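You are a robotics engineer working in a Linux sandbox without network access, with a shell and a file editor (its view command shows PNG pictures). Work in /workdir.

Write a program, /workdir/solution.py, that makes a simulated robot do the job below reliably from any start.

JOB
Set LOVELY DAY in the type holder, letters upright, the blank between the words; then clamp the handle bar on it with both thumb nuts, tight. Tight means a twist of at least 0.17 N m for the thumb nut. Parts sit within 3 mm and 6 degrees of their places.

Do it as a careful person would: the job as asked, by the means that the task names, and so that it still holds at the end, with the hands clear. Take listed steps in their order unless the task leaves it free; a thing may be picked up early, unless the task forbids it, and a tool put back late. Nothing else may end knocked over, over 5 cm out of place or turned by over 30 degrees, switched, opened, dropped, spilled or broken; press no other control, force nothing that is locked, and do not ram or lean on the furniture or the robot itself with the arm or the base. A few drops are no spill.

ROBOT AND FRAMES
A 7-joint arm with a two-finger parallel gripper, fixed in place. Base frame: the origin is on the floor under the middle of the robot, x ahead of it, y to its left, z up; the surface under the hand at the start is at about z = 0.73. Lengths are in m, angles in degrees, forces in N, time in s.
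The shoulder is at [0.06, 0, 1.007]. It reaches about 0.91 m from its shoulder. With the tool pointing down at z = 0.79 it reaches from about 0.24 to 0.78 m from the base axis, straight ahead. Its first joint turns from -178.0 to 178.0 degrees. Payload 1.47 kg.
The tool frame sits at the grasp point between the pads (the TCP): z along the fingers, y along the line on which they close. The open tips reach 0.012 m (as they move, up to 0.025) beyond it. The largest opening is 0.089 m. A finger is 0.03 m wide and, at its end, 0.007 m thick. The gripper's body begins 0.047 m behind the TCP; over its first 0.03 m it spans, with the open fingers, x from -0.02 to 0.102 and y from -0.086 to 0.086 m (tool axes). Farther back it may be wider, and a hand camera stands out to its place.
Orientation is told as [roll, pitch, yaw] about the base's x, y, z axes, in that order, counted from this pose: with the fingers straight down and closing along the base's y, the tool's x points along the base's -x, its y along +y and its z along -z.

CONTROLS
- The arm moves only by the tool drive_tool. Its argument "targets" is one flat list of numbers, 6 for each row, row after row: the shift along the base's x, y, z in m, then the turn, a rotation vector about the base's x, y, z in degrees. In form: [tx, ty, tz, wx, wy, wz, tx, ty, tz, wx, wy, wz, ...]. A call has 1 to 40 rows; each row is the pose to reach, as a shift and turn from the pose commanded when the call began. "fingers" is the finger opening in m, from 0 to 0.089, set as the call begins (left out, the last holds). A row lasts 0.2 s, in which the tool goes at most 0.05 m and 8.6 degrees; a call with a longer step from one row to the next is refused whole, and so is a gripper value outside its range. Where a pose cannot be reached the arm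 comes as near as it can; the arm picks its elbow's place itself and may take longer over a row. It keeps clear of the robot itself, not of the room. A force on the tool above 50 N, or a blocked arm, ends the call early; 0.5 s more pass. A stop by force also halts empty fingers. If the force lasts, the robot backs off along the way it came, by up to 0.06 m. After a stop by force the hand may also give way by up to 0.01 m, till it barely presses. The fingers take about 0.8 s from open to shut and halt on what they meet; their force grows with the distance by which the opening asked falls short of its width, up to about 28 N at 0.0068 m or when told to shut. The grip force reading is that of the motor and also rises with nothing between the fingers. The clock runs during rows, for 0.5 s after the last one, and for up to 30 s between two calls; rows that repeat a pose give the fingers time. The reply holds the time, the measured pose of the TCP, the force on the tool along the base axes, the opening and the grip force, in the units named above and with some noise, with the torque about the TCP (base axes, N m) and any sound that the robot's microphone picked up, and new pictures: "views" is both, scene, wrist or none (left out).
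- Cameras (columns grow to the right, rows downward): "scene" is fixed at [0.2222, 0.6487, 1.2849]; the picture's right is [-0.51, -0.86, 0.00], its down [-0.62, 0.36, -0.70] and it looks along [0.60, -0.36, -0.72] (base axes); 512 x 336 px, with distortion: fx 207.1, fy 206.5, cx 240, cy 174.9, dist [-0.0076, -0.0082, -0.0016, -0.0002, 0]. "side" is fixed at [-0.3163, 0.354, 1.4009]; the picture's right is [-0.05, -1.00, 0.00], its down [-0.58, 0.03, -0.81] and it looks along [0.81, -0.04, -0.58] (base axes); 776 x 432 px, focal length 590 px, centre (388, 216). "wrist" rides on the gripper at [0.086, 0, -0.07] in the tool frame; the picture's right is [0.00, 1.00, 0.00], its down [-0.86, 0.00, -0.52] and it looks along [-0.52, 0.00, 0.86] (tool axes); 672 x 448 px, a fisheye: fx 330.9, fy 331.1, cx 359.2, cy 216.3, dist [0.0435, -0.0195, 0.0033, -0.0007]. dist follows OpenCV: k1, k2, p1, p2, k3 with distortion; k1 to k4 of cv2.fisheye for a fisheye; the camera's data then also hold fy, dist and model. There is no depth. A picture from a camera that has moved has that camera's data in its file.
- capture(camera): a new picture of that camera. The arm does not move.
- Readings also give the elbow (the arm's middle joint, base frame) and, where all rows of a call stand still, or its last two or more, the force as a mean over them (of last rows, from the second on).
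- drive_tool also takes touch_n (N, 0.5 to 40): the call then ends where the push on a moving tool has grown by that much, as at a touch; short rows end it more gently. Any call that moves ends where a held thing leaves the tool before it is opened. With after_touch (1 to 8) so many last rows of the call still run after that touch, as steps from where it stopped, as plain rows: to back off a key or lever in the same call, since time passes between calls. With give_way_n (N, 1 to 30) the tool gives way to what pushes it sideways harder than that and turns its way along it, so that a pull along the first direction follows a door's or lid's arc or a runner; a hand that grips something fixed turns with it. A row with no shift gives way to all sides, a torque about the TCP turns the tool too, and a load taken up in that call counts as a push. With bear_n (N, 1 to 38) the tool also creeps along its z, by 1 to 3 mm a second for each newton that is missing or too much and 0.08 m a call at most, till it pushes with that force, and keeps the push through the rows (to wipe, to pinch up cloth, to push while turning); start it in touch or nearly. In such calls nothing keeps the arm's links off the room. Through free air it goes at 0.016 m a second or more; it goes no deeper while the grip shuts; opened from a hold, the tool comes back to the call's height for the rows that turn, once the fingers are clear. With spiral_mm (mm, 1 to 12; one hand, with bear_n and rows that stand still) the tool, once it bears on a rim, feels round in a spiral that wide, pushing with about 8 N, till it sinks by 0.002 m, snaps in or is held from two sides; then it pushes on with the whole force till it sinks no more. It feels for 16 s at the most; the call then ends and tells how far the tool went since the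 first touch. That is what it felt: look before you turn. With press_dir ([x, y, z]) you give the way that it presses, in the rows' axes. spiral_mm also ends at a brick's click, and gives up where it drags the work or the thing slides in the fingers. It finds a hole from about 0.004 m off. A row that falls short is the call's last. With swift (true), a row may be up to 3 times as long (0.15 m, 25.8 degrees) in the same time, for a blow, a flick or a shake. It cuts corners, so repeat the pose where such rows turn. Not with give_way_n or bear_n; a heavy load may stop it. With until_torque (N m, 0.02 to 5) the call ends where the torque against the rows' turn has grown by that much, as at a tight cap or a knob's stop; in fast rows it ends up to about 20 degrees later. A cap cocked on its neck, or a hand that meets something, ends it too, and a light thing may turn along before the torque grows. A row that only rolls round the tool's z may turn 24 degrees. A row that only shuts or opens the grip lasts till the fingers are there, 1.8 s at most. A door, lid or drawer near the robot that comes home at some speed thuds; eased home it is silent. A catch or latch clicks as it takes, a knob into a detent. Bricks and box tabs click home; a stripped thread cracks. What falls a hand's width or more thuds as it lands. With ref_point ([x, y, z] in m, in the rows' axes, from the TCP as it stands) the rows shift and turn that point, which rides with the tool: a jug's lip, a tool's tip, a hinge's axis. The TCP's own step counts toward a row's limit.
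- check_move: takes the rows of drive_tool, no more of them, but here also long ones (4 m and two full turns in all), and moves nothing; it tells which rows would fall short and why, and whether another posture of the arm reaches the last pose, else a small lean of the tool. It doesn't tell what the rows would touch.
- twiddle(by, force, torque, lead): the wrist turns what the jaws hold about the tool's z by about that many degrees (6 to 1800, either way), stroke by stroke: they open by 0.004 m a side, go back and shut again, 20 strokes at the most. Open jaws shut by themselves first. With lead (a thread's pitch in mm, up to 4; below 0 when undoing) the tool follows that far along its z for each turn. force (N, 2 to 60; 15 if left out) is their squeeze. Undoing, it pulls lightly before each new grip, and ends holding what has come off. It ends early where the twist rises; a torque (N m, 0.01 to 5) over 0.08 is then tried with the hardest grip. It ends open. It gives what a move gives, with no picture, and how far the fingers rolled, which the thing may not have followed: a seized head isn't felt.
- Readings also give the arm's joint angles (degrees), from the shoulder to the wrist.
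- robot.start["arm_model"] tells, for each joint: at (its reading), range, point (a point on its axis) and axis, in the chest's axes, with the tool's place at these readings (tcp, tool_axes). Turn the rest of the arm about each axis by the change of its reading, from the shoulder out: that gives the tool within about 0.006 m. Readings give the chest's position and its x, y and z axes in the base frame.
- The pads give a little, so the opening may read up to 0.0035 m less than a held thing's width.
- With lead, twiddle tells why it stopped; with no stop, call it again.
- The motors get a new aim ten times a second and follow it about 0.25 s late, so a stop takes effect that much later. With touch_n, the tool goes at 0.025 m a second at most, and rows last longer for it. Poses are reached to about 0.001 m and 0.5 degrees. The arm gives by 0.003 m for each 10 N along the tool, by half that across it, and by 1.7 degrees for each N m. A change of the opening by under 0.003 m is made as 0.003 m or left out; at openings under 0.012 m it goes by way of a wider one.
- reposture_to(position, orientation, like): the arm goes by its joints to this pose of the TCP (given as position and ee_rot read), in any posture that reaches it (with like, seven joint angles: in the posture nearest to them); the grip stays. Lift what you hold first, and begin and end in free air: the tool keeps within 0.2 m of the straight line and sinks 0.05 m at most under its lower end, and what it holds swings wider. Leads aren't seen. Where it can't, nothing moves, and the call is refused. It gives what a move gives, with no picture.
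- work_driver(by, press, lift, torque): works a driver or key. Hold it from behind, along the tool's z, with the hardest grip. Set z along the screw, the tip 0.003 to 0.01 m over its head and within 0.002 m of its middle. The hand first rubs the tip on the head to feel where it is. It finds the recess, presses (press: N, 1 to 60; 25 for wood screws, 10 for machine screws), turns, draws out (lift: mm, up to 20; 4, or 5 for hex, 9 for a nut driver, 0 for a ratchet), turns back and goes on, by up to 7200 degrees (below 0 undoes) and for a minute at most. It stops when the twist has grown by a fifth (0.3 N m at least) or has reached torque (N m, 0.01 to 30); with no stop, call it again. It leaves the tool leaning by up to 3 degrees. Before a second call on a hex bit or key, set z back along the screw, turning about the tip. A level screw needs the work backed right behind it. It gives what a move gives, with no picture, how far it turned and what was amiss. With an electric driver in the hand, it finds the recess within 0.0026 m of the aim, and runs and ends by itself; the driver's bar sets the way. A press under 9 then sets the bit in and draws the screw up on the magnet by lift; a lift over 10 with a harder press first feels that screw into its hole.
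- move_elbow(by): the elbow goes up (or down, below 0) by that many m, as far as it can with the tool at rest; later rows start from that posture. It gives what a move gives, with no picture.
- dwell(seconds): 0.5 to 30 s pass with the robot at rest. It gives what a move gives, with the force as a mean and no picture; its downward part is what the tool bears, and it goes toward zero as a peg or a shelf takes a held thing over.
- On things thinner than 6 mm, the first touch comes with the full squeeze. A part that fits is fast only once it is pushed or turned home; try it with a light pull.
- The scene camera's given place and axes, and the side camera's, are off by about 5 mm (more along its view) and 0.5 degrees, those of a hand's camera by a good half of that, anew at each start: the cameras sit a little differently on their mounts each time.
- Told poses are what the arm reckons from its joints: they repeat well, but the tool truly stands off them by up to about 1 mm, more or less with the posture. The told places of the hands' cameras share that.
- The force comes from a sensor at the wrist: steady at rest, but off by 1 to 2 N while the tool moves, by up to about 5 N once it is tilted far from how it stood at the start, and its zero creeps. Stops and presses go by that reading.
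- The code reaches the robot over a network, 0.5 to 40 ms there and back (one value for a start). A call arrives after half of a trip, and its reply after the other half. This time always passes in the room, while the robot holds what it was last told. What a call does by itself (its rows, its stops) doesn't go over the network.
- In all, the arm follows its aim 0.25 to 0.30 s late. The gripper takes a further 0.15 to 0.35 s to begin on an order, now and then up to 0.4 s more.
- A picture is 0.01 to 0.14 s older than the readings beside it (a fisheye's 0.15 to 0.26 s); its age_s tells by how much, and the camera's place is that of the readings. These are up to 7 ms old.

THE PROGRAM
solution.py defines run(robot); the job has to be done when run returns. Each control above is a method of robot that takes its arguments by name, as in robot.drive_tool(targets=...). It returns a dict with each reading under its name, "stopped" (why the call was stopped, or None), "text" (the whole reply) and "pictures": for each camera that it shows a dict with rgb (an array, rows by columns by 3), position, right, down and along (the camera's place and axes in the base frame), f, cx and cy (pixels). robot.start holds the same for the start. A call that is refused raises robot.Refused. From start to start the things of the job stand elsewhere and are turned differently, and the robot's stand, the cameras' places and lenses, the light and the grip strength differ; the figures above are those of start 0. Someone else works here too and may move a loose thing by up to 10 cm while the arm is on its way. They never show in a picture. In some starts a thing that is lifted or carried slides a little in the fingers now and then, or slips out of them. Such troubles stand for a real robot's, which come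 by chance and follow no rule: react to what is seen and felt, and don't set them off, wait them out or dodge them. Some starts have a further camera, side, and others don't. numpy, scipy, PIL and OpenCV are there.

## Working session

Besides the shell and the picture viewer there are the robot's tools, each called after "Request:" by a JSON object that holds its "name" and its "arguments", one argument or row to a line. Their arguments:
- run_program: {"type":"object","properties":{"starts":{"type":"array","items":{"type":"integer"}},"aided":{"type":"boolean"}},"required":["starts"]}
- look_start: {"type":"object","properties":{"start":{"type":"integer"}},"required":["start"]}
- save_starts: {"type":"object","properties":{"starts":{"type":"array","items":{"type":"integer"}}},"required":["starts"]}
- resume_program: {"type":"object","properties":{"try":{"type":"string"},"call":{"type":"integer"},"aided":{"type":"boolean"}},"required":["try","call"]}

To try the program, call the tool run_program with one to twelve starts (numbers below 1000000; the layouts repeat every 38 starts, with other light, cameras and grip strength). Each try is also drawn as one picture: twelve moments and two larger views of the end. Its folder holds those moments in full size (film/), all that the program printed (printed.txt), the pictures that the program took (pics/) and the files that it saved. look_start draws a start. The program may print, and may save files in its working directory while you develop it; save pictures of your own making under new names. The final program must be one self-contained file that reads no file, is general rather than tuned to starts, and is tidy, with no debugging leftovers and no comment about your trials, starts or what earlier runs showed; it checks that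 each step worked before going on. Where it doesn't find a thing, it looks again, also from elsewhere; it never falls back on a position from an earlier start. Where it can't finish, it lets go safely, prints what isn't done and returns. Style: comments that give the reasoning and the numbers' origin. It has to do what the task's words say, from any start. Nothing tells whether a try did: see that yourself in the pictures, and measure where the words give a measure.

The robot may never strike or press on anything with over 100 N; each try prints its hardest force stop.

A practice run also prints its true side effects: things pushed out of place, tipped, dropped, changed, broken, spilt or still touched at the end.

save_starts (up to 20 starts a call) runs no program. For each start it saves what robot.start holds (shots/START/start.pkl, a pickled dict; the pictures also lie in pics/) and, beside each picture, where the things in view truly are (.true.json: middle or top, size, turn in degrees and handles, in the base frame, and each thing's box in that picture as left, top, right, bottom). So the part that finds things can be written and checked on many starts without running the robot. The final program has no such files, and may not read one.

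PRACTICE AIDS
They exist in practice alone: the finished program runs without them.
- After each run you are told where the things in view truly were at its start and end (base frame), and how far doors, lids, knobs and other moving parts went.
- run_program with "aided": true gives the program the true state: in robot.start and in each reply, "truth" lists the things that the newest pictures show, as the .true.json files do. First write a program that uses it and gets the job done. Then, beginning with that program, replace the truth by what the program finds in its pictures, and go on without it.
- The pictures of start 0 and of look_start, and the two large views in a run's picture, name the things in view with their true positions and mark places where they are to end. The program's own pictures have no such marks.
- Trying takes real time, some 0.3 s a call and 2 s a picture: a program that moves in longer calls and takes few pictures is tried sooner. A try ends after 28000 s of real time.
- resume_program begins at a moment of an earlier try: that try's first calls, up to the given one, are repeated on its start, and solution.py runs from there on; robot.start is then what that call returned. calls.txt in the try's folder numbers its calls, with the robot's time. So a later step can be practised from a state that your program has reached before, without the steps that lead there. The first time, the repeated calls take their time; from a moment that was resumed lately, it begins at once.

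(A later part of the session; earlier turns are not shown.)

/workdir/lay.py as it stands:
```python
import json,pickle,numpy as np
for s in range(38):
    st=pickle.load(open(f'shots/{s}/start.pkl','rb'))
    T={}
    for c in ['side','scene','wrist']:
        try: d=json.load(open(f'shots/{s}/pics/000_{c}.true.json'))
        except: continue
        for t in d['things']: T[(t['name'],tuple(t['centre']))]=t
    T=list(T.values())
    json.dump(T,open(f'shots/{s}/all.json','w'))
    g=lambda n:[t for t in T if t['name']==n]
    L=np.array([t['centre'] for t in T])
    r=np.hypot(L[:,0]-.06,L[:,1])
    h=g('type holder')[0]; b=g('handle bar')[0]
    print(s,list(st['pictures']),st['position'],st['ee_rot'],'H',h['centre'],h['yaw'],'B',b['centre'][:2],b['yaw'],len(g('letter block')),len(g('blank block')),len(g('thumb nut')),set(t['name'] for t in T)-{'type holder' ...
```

View /workdir/pics/m0.png

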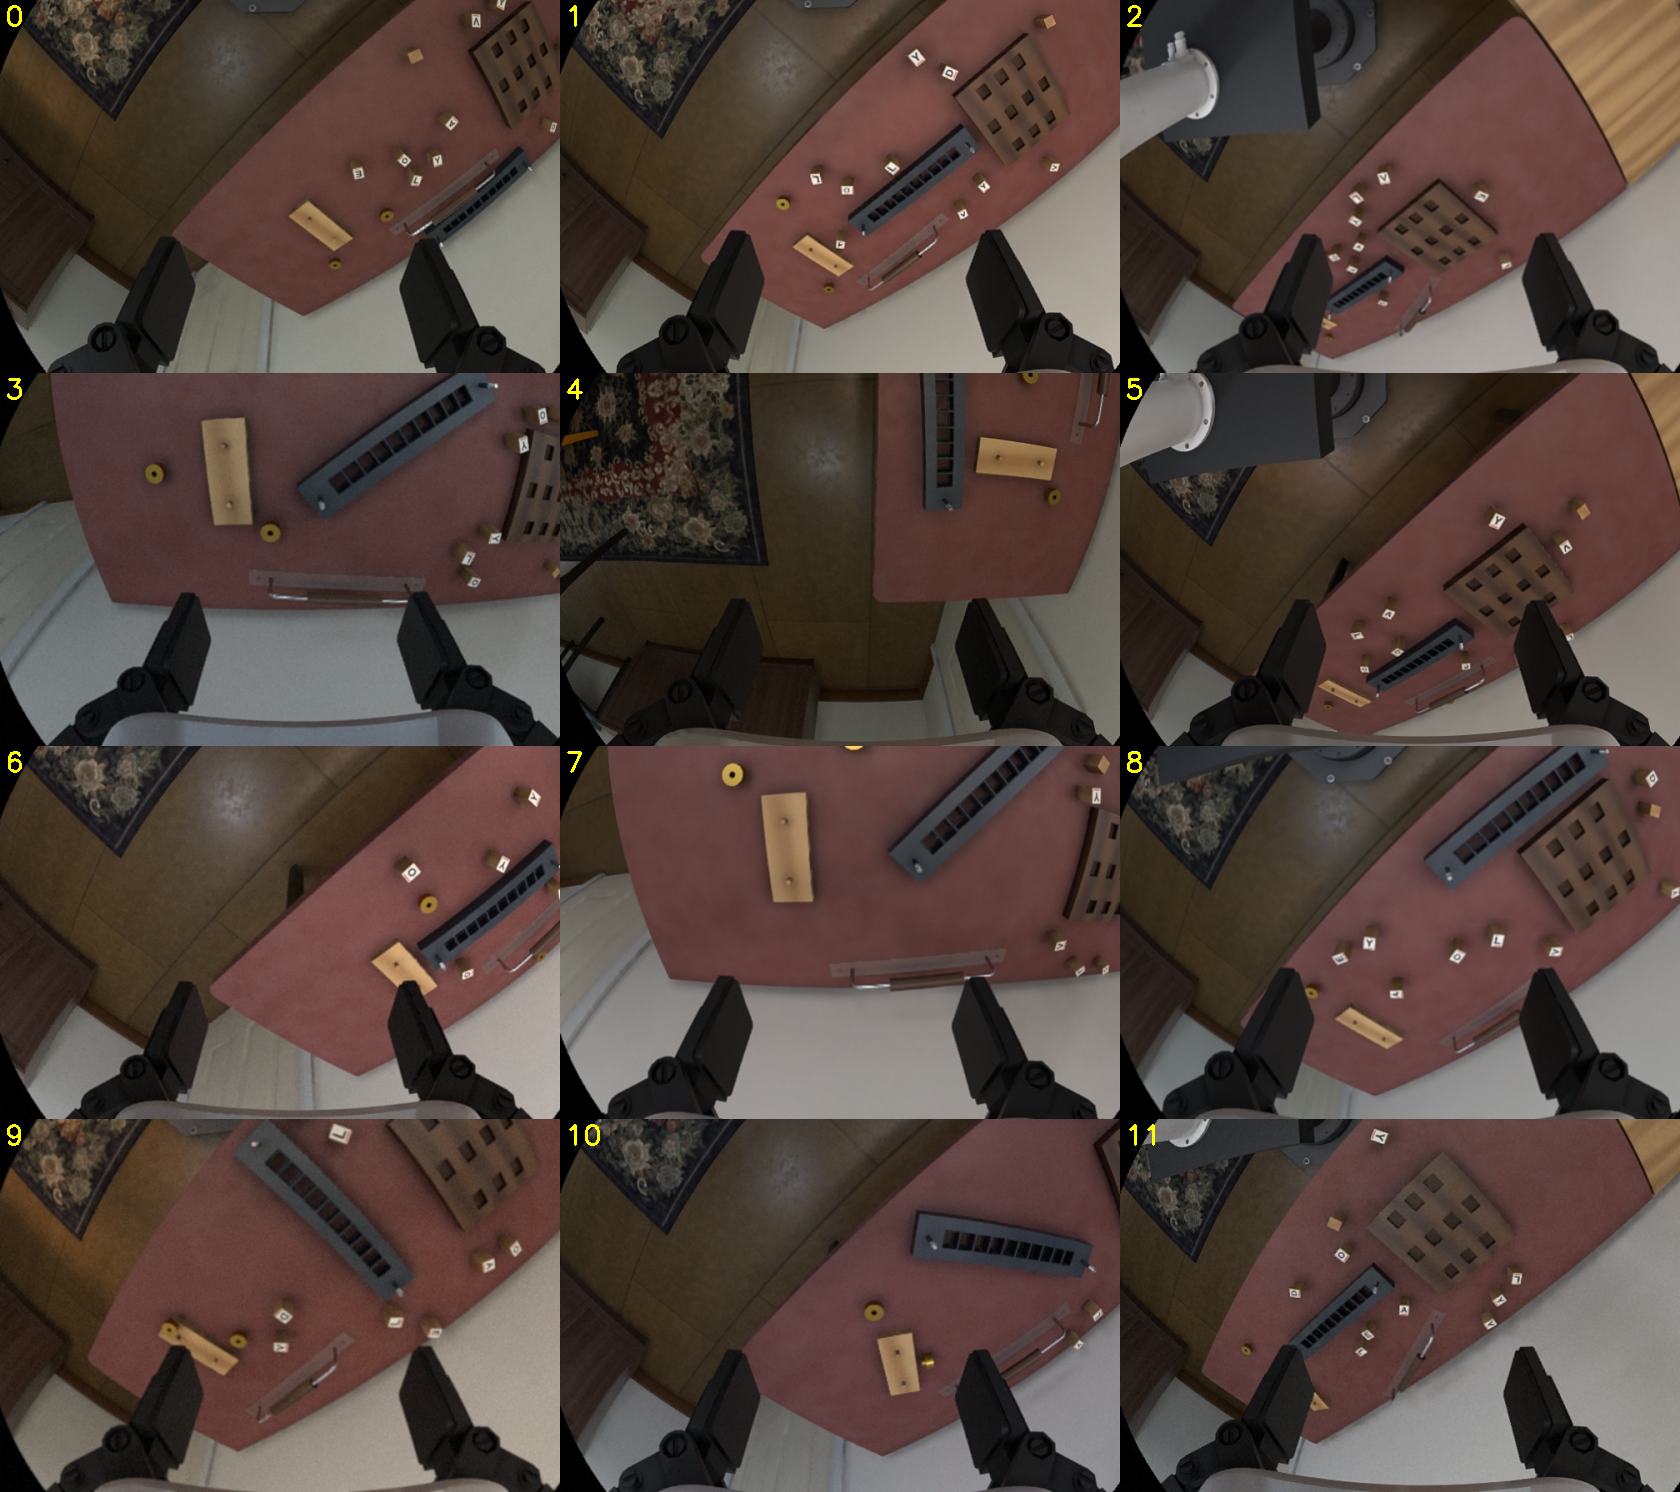

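View /workdir/pics/m12.png

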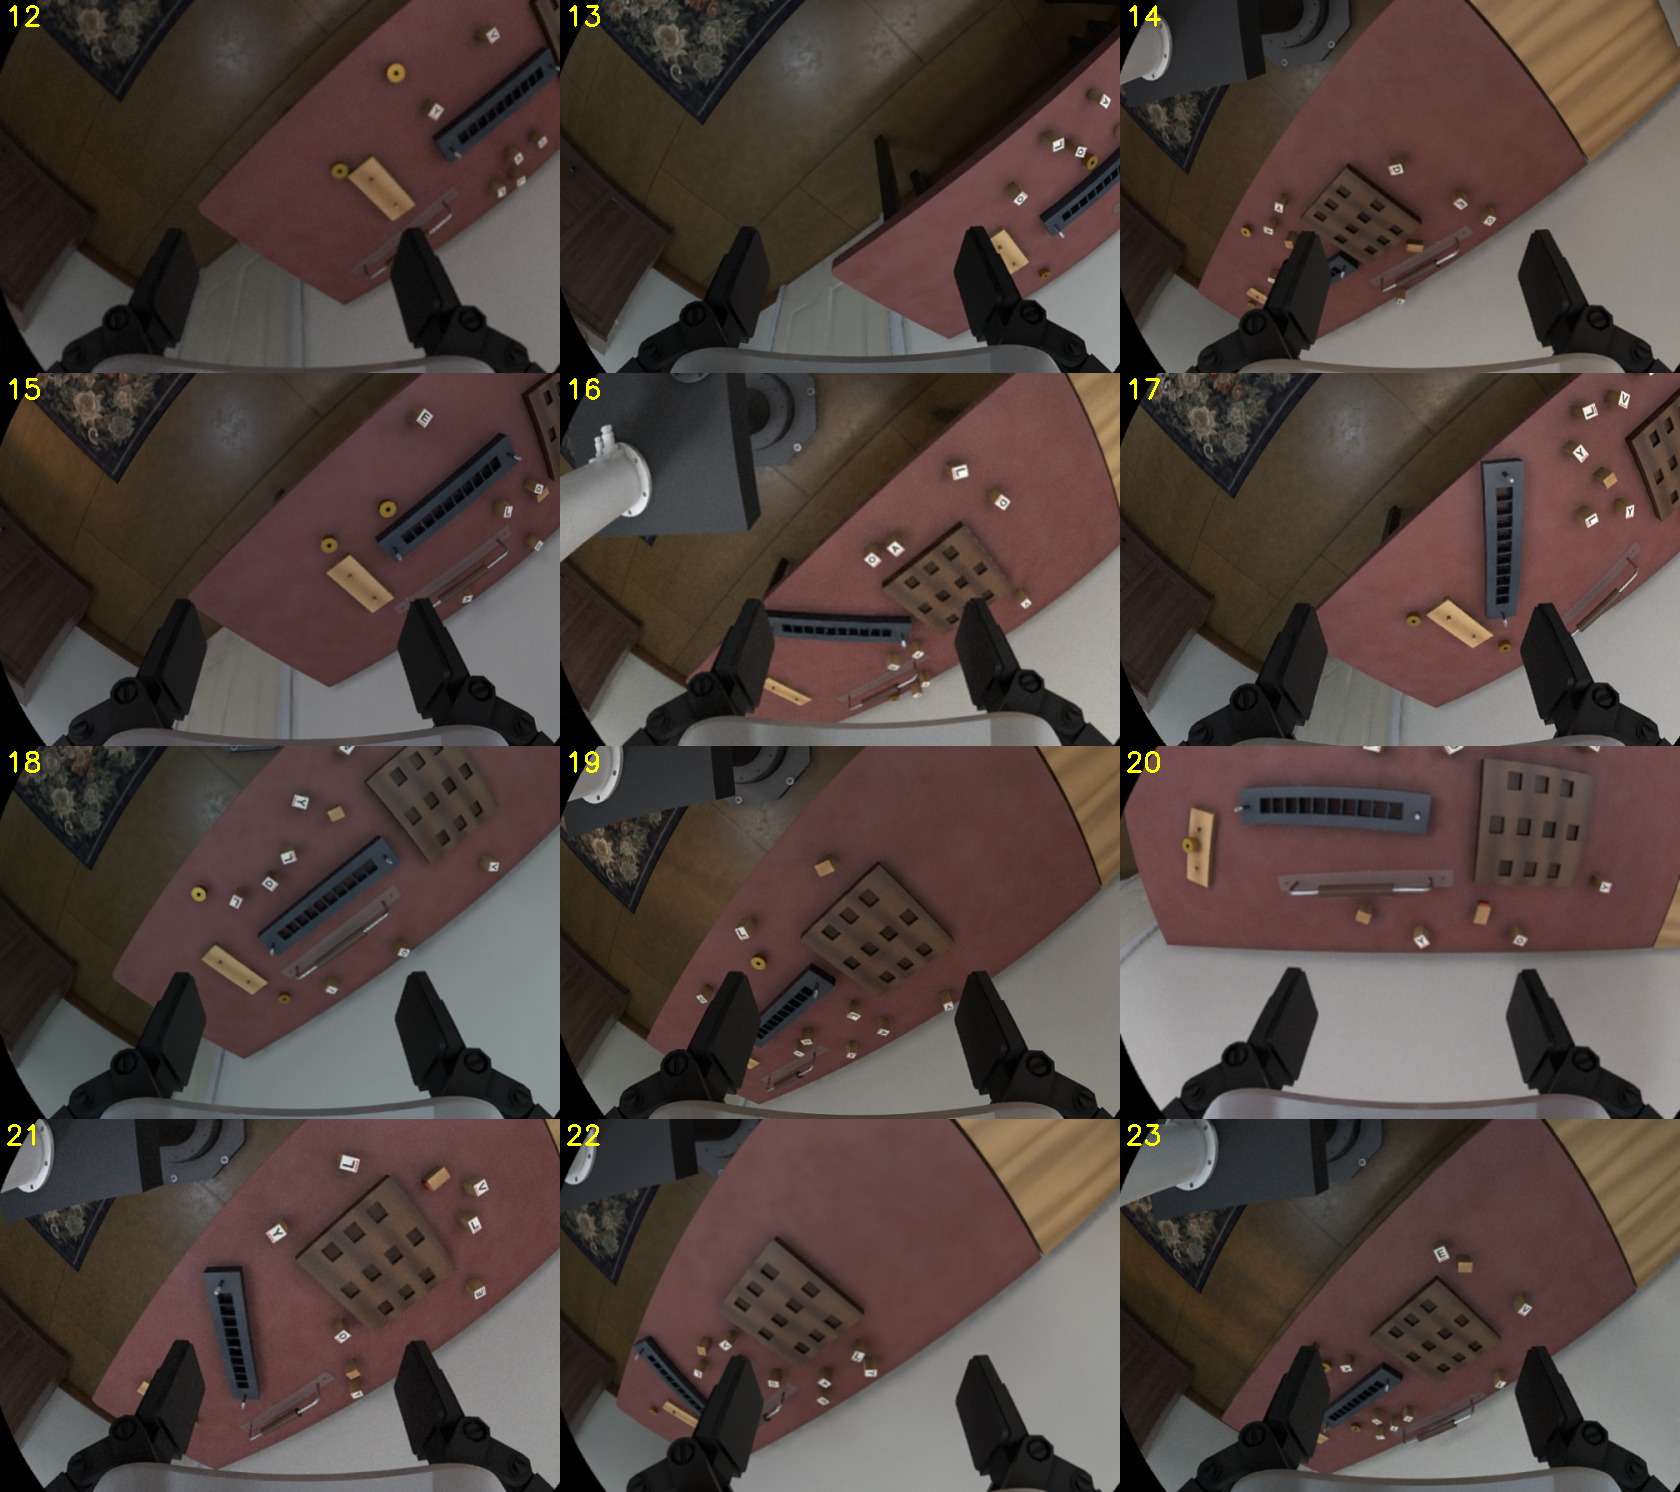

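View /workdir/pics/m24.png

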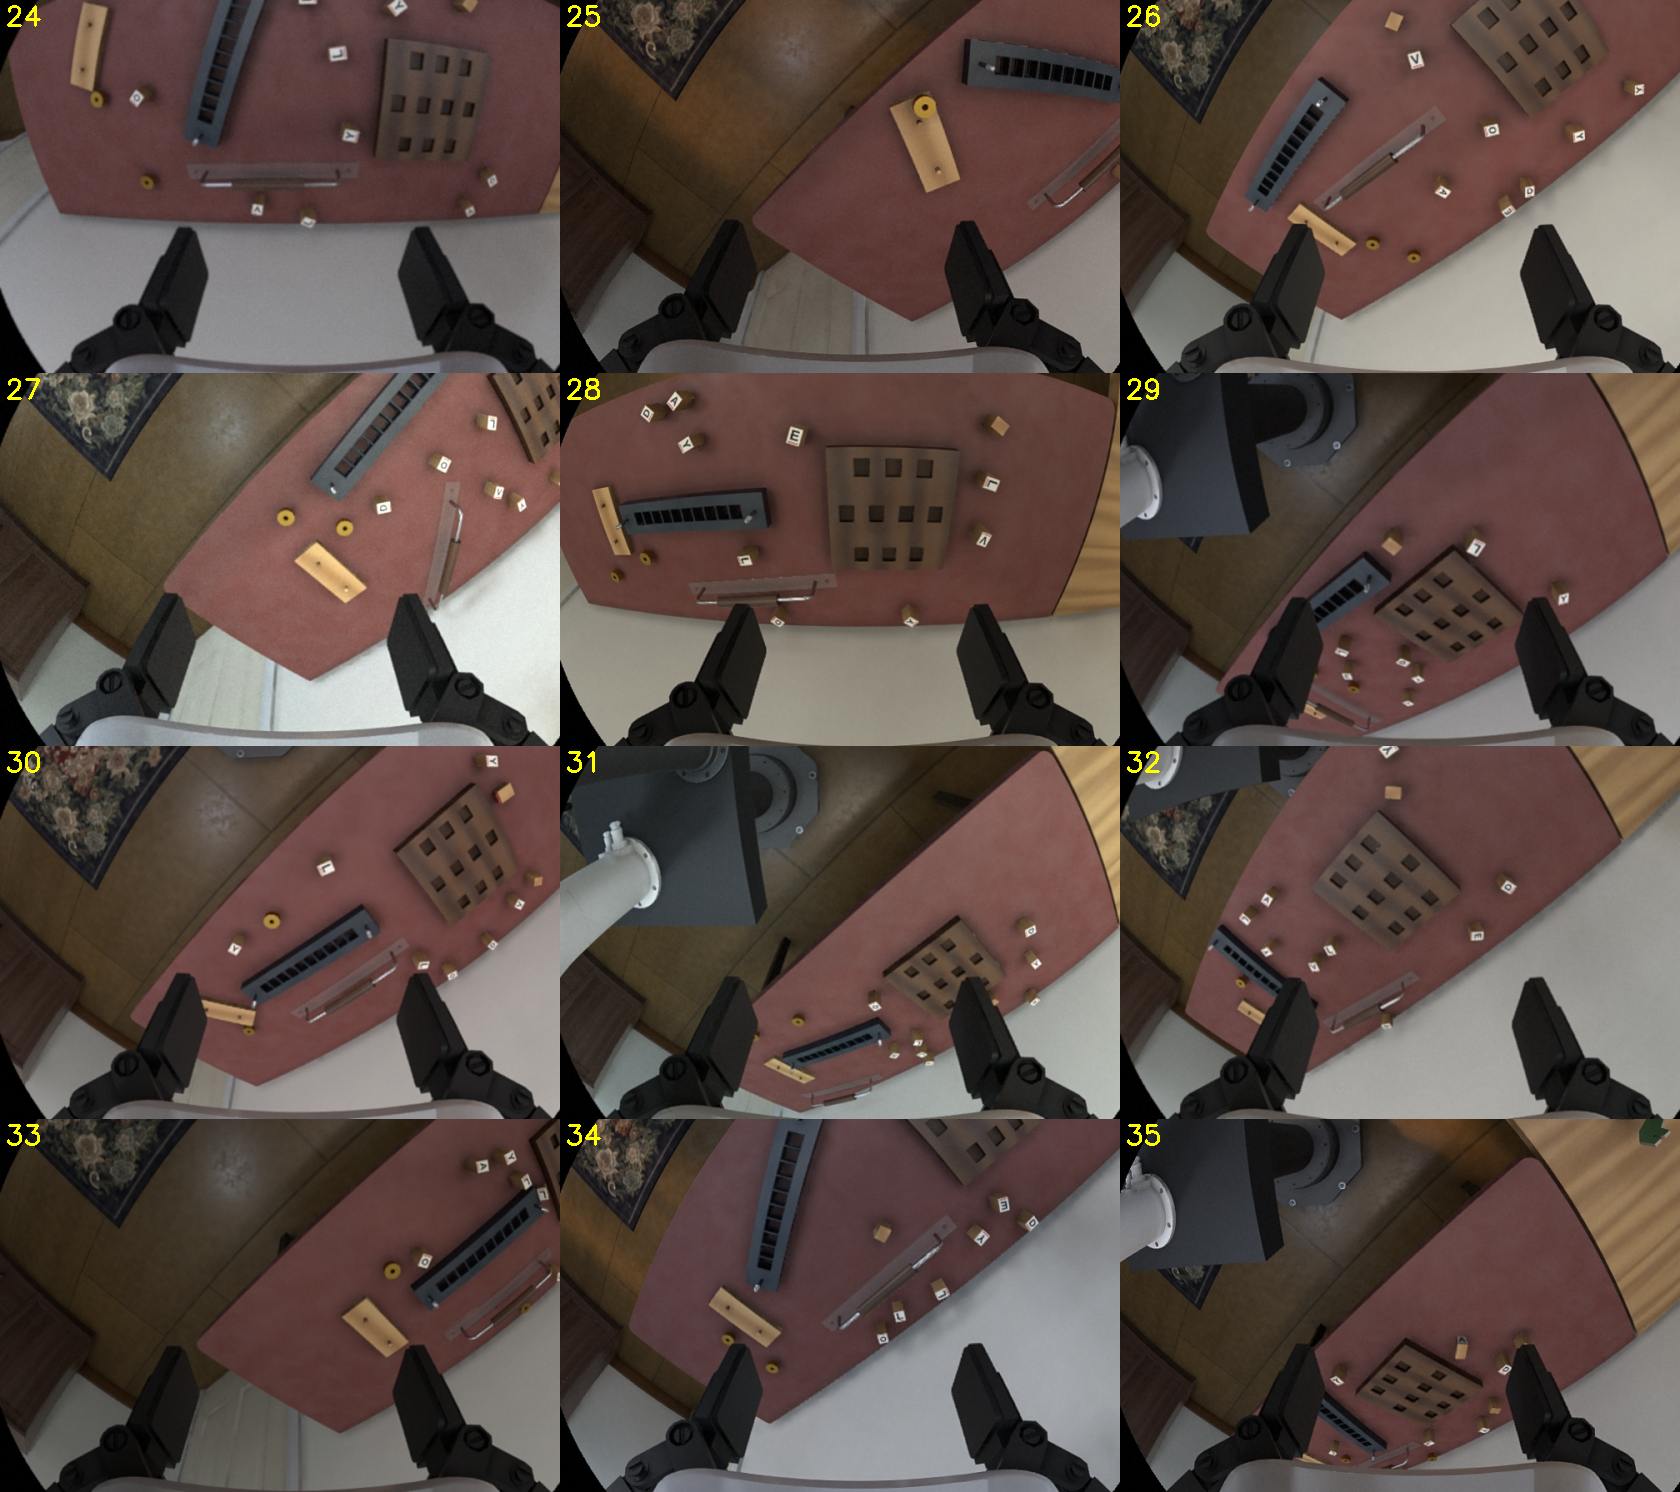

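```bash
mkdir -p /workdir/dev; cd /workdir; cat > solution.py <<'E'
import numpy as np, os, sys, pickle
from scipy.spatial.transform import Rotation as Rot
R0=np.diag([-1.,1,-1])
def rot(r): return Rot.from_euler('xyz',r,degrees=True).as_matrix()@R0
class A:
    def __init__(s,robot):
        s.r=robot; s.last=robot.start; s.p=np.array(s.last['position']); s.R=rot(s.last['ee_rot'])
    def go(s,p,R,**kw):
        p=np.array(p,float); d=p-s.p; w=Rot.from_matrix(R@s.R.T).as_rotvec(degrees=True)
        n=int(max(1,np.ceil(np.linalg.norm(d)/.04),np.ceil(np.linalg.norm(w)/8)))
        rows=[np.r_[d*k/n,w*k/n] for k in range(1,n+1)]+[np.r_[d,w]]*2
        s.last=s.r.drive_tool(targets=[float(x) for x in np.ravel(rows)],**kw)
        s.p=p; s.R=R
        print(s.last['text'])
        return s.last
def run(robot):
    print(os.getcwd(), os.listdir('.'), sys.version, os.path.exists('/workdir/lay.py'))
    a=A(robot)
    T=robot.start['truth']
    print(type(T), T)
    T=T if isinstance(T,list) else T['things']
    def look(c,yaw,h,**kw):
        R=rot([0,0,yaw])
        f=np.array([np.cos(np.radians(yaw)),np.sin(np.radians(yaw)),0])
        a.go([a.p[0],a.p[1],max(a.p[2],.9)],a.R)
        a.go(np.r_[c[:2],.9]-f*0.0,R)
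        return a.go(np.r_[c[:2],h]-f*0.0,R,views='wrist',**kw)
    g=lambda n:[t for t in T if t['name']==n]
    h=g('type holder')[0]
    c=np.array(h['centre']); u=np.array([np.cos(np.radians(h['yaw'])),np.sin(np.radians(h['yaw'])),0])
    look(c,45,.86)
    look(c+u*.07,45,.82)
    look(c-u*.07,45,.82)
    b=g('handle bar')[0]
    c=np.array(b['centre']); u=np.array([np.cos(np.radians(b['yaw'])),np.sin(np.radians(b['yaw'])),0])
    look(c+u*.1,45,.82)
    look(c-u*.1,45,.82)
    look(np.array(g('thumb nut')[0]['centre']),45,.79)
    look(np.array(g('letter block')[0]['centre']),45,.80)
    look(np.array(g('letter block')[1]['centre']),45,.80)
    look(np.array(g('blank block')[0]['centre']),45,.80,fingers=0.03)
    look(np.array(g('blank block')[0]['centre']),45,.90,fingers=0.0)
    robot.capture(camera='side'); robot.capture(camera='scene')
E
```

```text
(no output)
```

Request:
{"name": "run_program", "arguments": {
  "starts": [1],
  "aided": true
}}

```text
start 1: the program ran to its end; ended at 48 s after 32 calls; force stops 0; side effects: none; picture: runs/004_start1/film.png
truly, at the start (base frame, m): type holder middle [0.562, 0.221, 0.756], turned -45.0 degrees; letter block middle [0.613, 0.321, 0.747], turned -59.0 degrees; letter block middle [0.347, 0.208, 0.747], turned 132.0 degrees; letter block middle [0.685, 0.094, 0.747], turned 80.0 degrees; blank block middle [0.266, 0.415, 0.745], turned 35.0 degrees; letter block middle [0.519, 0.183, 0.747], turned 141.0 degrees; letter block middle [0.366, 0.258, 0.747], turned 161.0 degrees; letter block middle [0.56, 0.111, 0.747], turned -180.0 degrees; letter block middle [0.554, 0.348, 0.747], turned 139.0 degrees; letter block middle [0.513, 0.491, 0.747], turned -179.0 degrees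; letter block middle [0.538, 0.06, 0.747], turned -81.0 degrees; handle bar middle [0.74, 0.215, 0.757], turned 141.0 degrees; thumb nut middle [0.853, 0.058, 0.738], turned -133.0 degrees; thumb nut middle [0.602, -0.009, 0.738], turned 162.0 degrees; type rest middle [0.408, 0.391, 0.739], turned -45.0 degrees
truly, at the end (base frame, m): type holder middle [0.562, 0.221, 0.756], turned -45.0 degrees; letter block middle [0.613, 0.321, 0.747], turned -59.0 degrees; letter block middle [0.347, 0.208, 0.747], turned 132.0 degrees; letter block middle [0.685, 0.094, 0.747], turned 80.0 degrees; blank block middle [0.266, 0.415, 0.745], turned 35.0 degrees; letter block middle [0.519, 0.183, 0.747], turned 141.0 degrees; letter block middle [0.366, 0.258, 0.747], turned 161.0 degrees; letter block middle [0.56, 0.111, 0.747], turned -180.0 degrees; letter block middle [0.554, 0.348, 0.747], turned 139.0 degrees; letter block middle [0.513, 0.491, 0.747], turned -179.0 degrees; letter block middle [0.538, 0.06, 0.747], turned -81.0 degrees; handle bar middle [0.735, 0.219, 0.757], turned 141.0 degrees; thumb nut middle [0.853, 0.058, 0.738], turned -133.0 degrees; thumb nut middle [0.602, -0.009, 0.738], turned 162.0 degrees; type rest middle [0.408, 0.391, 0.739], turned -45.0 degrees; tall trunk card middle [-0.089, 0.643, 0.843], turned -45.0 degrees
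_force: 0.1
joint angles: [137.6, -69.3, -69.6, 139.0, -61.6, 86.7, -124.6]
elbow: [0.2909, -0.144, 1.1281]
joints allow a turn about the tool's z of: [340.0, -60.0]
chest position: [-0.0, -0.0001, 1.0068]
chest axes: [[1.0, 0.0, 0.0], [0.0, 1.0, 0.0], [0.0, 0.0, 1.0]]
clock: 42.1
position: [0.2064, 0.4897, 0.8996]
ee_rot: [0.1, -0.2, 44.2]
contact_force: [0.2, -0.1, 0.5]
mean force: [0.08, 0.38, 0.4]
moment: [0.02, 0.02, -0.01]
width: 0.0888
grip_force: 0.2
joint angles: [84.4, 11.9, -11.7, 114.1, 2.9, 54.1, -153.0]
elbow: [0.081, 0.1092, 1.2829]
joints allow a turn about the tool's z of: [340.0, -20.0]
chest position: [-0.0, -0.0001, 1.0068]
chest axes: [[1.0, 0.0, 0.0], [0.0, 1.0, 0.0], [0.0, 0.0, 1.0]]
clock: 43.6
position: [0.2069, 0.4894, 0.7994]
ee_rot: [0.1, -0.3, 44.3]
contact_force: [-0.2, 0.2, 0.3]
mean force: [0.02, 0.46, 0.04]
moment: [-0.02, -0.04, 0.0]
width: 0.0295
grip_force: 0.0
joint angles: [81.8, 21.7, -8.8, 118.9, 5.0, 39.4, -154.5]
elbow: [0.0901, 0.154, 1.2599]
joints allow a turn about the tool's z of: [230.0, -60.0]
chest position: [-0.0, -0.0001, 1.0068]
chest axes: [[1.0, 0.0, 0.0], [0.0, 1.0, 0.0], [0.0, 0.0, 1.0]]
clock: 45.2
position: [0.2067, 0.4896, 0.8994]
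ee_rot: [0.1, -0.3, 44.2]
contact_force: [0.0, 0.3, 0.2]
mean force: [0.07, 0.04, 0.6]
moment: [-0.05, 0.0, -0.01]
width: 0.0295
grip_force: 0.0
joint angles: [83.5, 11.9, -10.7, 114.1, 2.7, 53.9, -152.8]
elbow: [0.0822, 0.1091, 1.2829]
joints allow a turn about the tool's z of: [340.0, -20.0]
chest position: [-0.0, -0.0001, 1.0068]
chest axes: [[1.0, 0.0, 0.0], [0.0, 1.0, 0.0], [0.0, 0.0, 1.0]]
clock: 46.3
position: [0.2067, 0.4897, 0.8996]
ee_rot: [0.1, -0.2, 44.3]
contact_force: [-0.1, 0.4, 0.3]
mean force: [-0.03, 0.45, 0.29]
moment: [-0.06, 0.0, 0.0]
width: 0.0295
grip_force: 0.2
joint angles: [83.5, 11.9, -10.7, 114.1, 2.7, 54.0, -152.8]
elbow: [0.0822, 0.1091, 1.2829]
joints allow a turn about the tool's z of: [340.0, -20.0]
chest position: [-0.0, -0.0001, 1.0068]
chest axes: [[1.0, 0.0, 0.0], [0.0, 1.0, 0.0], [0.0, 0.0, 1.0]]
clock: 48.0
position: [0.2068, 0.4897, 0.8996]
ee_rot: [0.1, -0.2, 44.3]
contact_force: [0.1, 0.5, 0.4]
mean force: [-0.01, 0.46, 0.31]
moment: [-0.08, 0.03, 0.0]
width: 0.0
grip_force: 21.8
joint angles: [83.5, 11.9, -10.7, 114.1, 2.7, 54.0, -152.8]
elbow: [0.0822, 0.1091, 1.2829]
joints allow a turn about the tool's z of: [340.0, -20.0]
chest position: [-0.0, -0.0001, 1.0068]
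chest axes: [[1.0, 0.0, 0.0], [0.0, 1.0, 0.0], [0.0, 0.0, 1.0]]
```

```bash
cd /workdir/runs/004_start1; ls . pics film; head -c 600 printed.txt; echo; grep -v -E "^(chest|elbow|moment|grip_force|contact_force|width|mean force|\{|<class)" printed.txt | cut -c1-300 | sed -n 1,130p | paste - - - - - | cut -c1-330; cat calls.txt | cut -c1-200 | head -5
```

```text
.:
calls.txt
film
film.png
pics
printed.txt
solution.py

film:
00_0s.png
01_5s.png
02_11s.png
03_17s.png
04_23s.png
05_28s.png
06_28s.png
07_35s.png
08_42s.png
09_48s.png
10_48s.png
11_48s.png

pics:
000_scene.json
000_scene.png
000_side.json
000_side.png
000_wrist.json
000_wrist.png
003_wrist.json
003_wrist.png
007_wrist.json
007_wrist.png
011_wrist.json
011_wrist.png
015_wrist.json
015_wrist.png
018_wrist.json
018_wrist.png
022_wrist.json
022_wrist.png
026_wrist.json
026_wrist.png
030_wrist.json
030_wrist.png
034_wrist.json
034_wrist.png
037_wrist.json
037_wrist.png
039_side.json
039_side.png
040_scene.json
040_scene.png
/workdir/runs/004_start1 ['.link', 'solution.py', 'printed.txt', 'pics'] 3.13.15 (main, Aug  5 2026, 12:25:43) [GCC 15.3.0] True
<class 'list'> [{'name': 'type holder', 'centre': [0.562, 0.221, 0.756], 'size': [0.264, 0.052, 0.052], 'yaw': -45.0, 'tilt': 0, 'foot_top_z': [0.73, 0.782]}, {'name': 'letter block', 'centre': [0.613, 0.321, 0.747], 'size': [0.016, 0.02, 0.034], 'yaw': -59.0, 'tilt': 0, 'foot_top_z': [0.73, 0.763]}, {'name': 'letter block', 'centre': [0.347, 0.208, 0.747], 'size': [0.016, 0.02, 0.034], 'yaw': 132.0, 'tilt': 0, 'foot_top_z': [0.73, 0.763]}, {'name': 'letter block', '
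/workdir/runs/004_start1 ['.link', 'solution.py', 'printed.txt', 'pics'] 3.13.15 (main, Aug  5 2026, 12:25:43) [GCC 15.3.0] True	clock: 1.2	position: [0.393, 0.1334, 1.0808]	ee_rot: [-0.1, 0.0, -0.1]	joint angles: [74.5, -32.3, -38.9, 120.0, -19.7, 86.5, -138.5]
joints allow a turn about the tool's z of: [340.0, -90.0]	clock: 3.8	position: [0.5616, 0.2211, 0.8998]	ee_rot: [0.2, 0.2, 45.3]	joint angles: [146.9, -41.8, -108.1, 101.6, -42.4, 69.5, -174.1]
joints allow a turn about the tool's z of: [360.0, -10.0]	clock: 5.1	position: [0.5621, 0.2209, 0.8605]	ee_rot: [0.2, 0.1, 45.2]	joint angles: [146.1, -50.0, -106.2, 103.2, -51.7, 69.3, -169.1]
joints allow a turn about the tool's z of: [360.0, -10.0]	clock: 6.4	position: [0.5617, 0.2209, 0.9005]	ee_rot: [0.2, 0.1, 45.2]	joint angles: [144.8, -47.7, -102.5, 100.9, -48.7, 73.6, -170.5]
joints allow a turn about the tool's z of: [360.0, -10.0]	clock: 7.8	position: [0.6112, 0.171, 0.9]	ee_rot: [-0.1, 0.0, 45.0]	joint angles: [143.0, -56.1, -100.0, 92.7, -56.2, 80.2, -175.3]
joints allow a turn about the tool's z of: [360.0, 0.0]	clock: 9.3	position: [0.6113, 0.1716, 0.8198]	ee_rot: [-0.1, 0.0, 45.0]	joint angles: [144.1, -61.7, -105.9, 96.6, -62.5, 72.9, -172.5]
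joints allow a turn about the tool's z of: [360.0, 0.0]	clock: 10.8	position: [0.6116, 0.1716, 0.9001]	ee_rot: [-0.1, 0.0, 45.0]	joint angles: [143.1, -56.7, -99.6, 92.5, -56.7, 80.6, -175.1]
joints allow a turn about the tool's z of: [360.0, 0.0]	clock: 12.6	position: [0.5123, 0.2699, 0.8997]	ee_rot: [-0.1, 0.0, 45.0]	joint angles: [146.0, -52.7, -94.6, 106.0, -54.7, 76.8, -158.8]
joints allow a turn about the tool's z of: [360.0, -20.0]	clock: 14.1	position: [0.5122, 0.2703, 0.8195]	ee_rot: [-0.1, 0.0, 45.0]	joint angles: [148.6, -57.7, -102.7, 109.7, -62.0, 69.2, -155.6]
joints allow a turn about the tool's z of: [350.0, -20.0]	clock: 15.6	position: [0.5122, 0.2706, 0.9003]	ee_rot: [-0.1, 0.0, 45.0]	joint angles: [146.2, -52.1, -95.1, 105.9, -54.0, 76.4, -159.0]
joints allow a turn about the tool's z of: [360.0, -20.0]	clock: 17.4	position: [0.6623, 0.2774, 0.9001]	ee_rot: [-0.1, -0.1, 45.0]	joint angles: [170.1, -66.6, -103.1, 62.4, -63.5, 89.9, -175.3]
joints allow a turn about the tool's z of: [350.0, 0.0]	clock: 18.9	position: [0.6623, 0.2773, 0.8198]	ee_rot: [-0.1, -0.1, 45.0]	joint angles: [168.0, -72.3, -106.1, 68.2, -67.5, 82.4, -172.8]
joints allow a turn about the tool's z of: [350.0, 0.0]	clock: 20.4	position: [0.662, 0.2778, 0.8999]	ee_rot: [-0.1, -0.1, 45.0]	joint angles: [169.9, -66.9, -102.6, 62.5, -63.9, 90.1, -175.1]
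joints allow a turn about the tool's z of: [350.0, 0.0]	clock: 21.4	position: [0.677, 0.2646, 0.8993]	ee_rot: [0.2, -0.2, 44.5]	joint angles: [170.6, -80.8, -79.9, 57.7, -87.3, 103.2, -175.0]
out of reach, approached as far as the arm can: row 1 (row 1: joint 7 at its end (1 is at the shoulder); short by 0.02 m and 0.0 degrees)	joints allow a turn about the tool's z of: [350.0, 0.0]	clock: 22.9	position: [0.6769, 0.2643, 0.8197]	ee_rot: [0.1, -0.1, 44.5]
joint angles: [167.2, -87.0, -84.3, 64.0, -89.7, 96.3, -173.0]	joints allow a turn about the tool's z of: [350.0, 0.0]	clock: 24.5	position: [0.6767, 0.265, 0.9003]	ee_rot: [0.1, -0.2, 44.5]
joint angles: [170.5, -79.6, -81.8, 57.7, -85.4, 102.3, -175.1]	joints allow a turn about the tool's z of: [350.0, 0.0]	clock: 25.2	position: [0.6781, 0.2602, 0.8993]	ee_rot: [0.1, -0.1, 44.5]
joint angles: [170.1, -81.1, -79.3, 57.9, -87.8, 103.6, -175.3]	out of reach, approached as far as the arm can: row 1 (row 1: joint 7 at its end (1 is at the shoulder); short by 0.028 m and 0.0 degrees)	joints allow a turn about the tool's z of: [350.0, 0.0]	clock: 26.7	position: [0.6805, 0.2587, 0.7948]
ee_rot: [-0.8, -0.6, 44.2]	joint angles: [165.9, -89.0, -85.6, 65.8, -91.8, 93.9, -172.6]	joints allow a turn about the tool's z of: [350.0, 0.0]	clock: 28.3	position: [0.6774, 0.2595, 0.8997]
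ee_rot: [0.1, -0.1, 44.5]	joint angles: [169.8, -80.6, -80.2, 58.3, -86.9, 103.1, -175.2]	joints allow a turn about the tool's z of: [350.0, 0.0]	clock: 29.9	position: [0.5545, 0.3956, 0.8991]
ee_rot: [0.0, 0.0, 44.2]	joint angles: [175.6, -70.1, -93.1, 73.9, -70.1, 92.7, -154.7]	out of reach, approached as far as the arm can: row 5 (row 5: joint 1 at its end (1 is at the shoulder); short by 0.014 m and 0.0 degrees)	joints allow a turn about the tool's z of: [330.0, -20.0]	clock: 31.4
position: [0.5539, 0.3951, 0.7996]	ee_rot: [0.1, 0.0, 44.2]	joint angles: [173.9, -77.1, -98.9, 79.6, -75.5, 83.7, -152.6]	joints allow a turn about the tool's z of: [330.0, -20.0]	clock: 32.9
position: [0.5533, 0.3959, 0.8996]	ee_rot: [0.2, 0.0, 44.3]	joint angles: [175.4, -69.6, -93.6, 74.3, -69.3, 92.1, -154.8]	joints allow a turn about the tool's z of: [330.0, -20.0]	clock: 35.5
position: [0.288, 0.2822, 0.8994]	ee_rot: [0.1, -0.2, 44.3]	joint angles: [137.7, -69.6, -69.6, 139.1, -61.7, 87.0, -124.5]	joints allow a turn about the tool's z of: [340.0, -60.0]	clock: 37.0
position: [0.2882, 0.2825, 0.7993]	ee_rot: [0.1, -0.2, 44.3]	joint angles: [139.7, -71.4, -86.4, 143.9, -76.1, 77.0, -121.6]	joints allow a turn about the tool's z of: [340.0, -50.0]	clock: 38.5
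position: [0.288, 0.2824, 0.8996]	ee_rot: [0.1, -0.2, 44.3]	joint angles: [137.6, -69.3, -69.6, 139.0, -61.6, 86.7, -124.6]	joints allow a turn about the tool's z of: [340.0, -60.0]	clock: 42.1
1 1.2 s drive_tool
2 3.8 s drive_tool
3 5.1 s drive_tool
4 6.4 s drive_tool
5 7.8 s drive_tool
```

View /workdir/runs/004_start1/film.png

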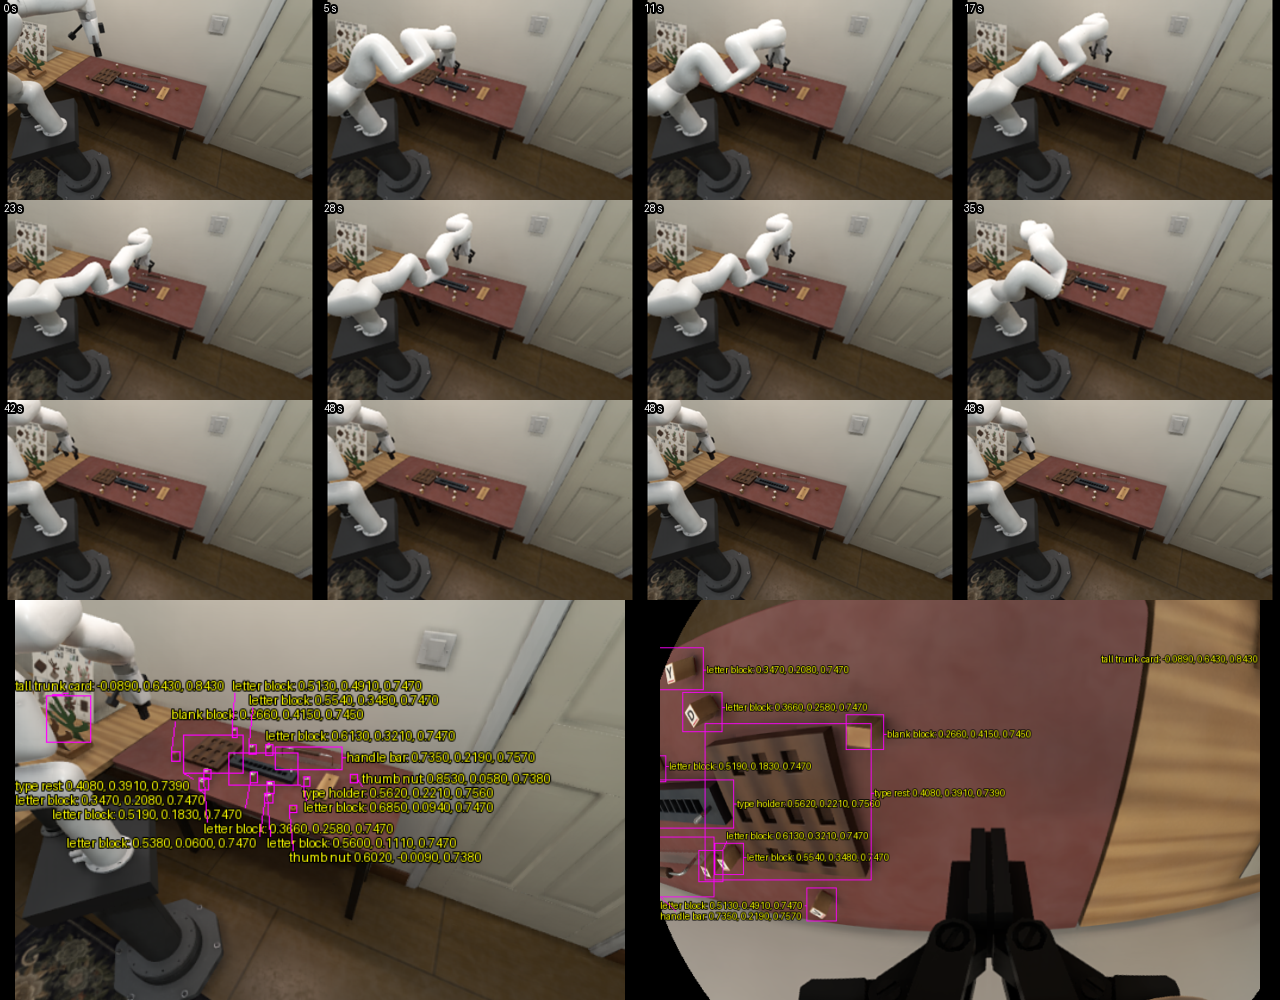

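```bash
cd /workdir; cat > dev/mont.py <<'E'
import sys,cv2,numpy as np
def mont(files,out,cols=2,scale=1.0,gamma=0.7):
    ims=[]
    for f in files:
        im=cv2.imread(f) if isinstance(f,str) else f
        im=(255*(im/255.)**gamma).astype(np.uint8)
        im=cv2.resize(im,None,fx=scale,fy=scale,interpolation=cv2.INTER_CUBIC if scale>1 else cv2.INTER_AREA)
        if isinstance(f,str): cv2.putText(im,f.split('/')[-1][:-4],(5,18),0,0.55,(0,255,255),1)
        ims.append(im)
    H=max(i.shape[0] for i in ims);W=max(i.shape[1] for i in ims)
    ims=[cv2.copyMakeBorder(i,0,H-i.shape[0],0,W-i.shape[1],0) for i in ims]
    while len(ims)%cols: ims.append(np.zeros_like(ims[0]))
    cv2.imwrite(out,np.vstack([np.hstack(ims[i:i+cols]) for i in range(0,len(ims),cols)]))
if __name__=='__main__':
    mont(sys.argv[4:],sys.argv[1],int(sys.argv[2]),float(sys.argv[3]))
E
P=runs/004_start1/pics; python3 dev/mont.py pics/a.png 2 1.3 $P/003_wrist.png $P/007_wrist.png $P/011_wrist.png $P/015_wrist.png $P/026_wrist.png $P/030_wrist.png
```

```text
(no output)
```

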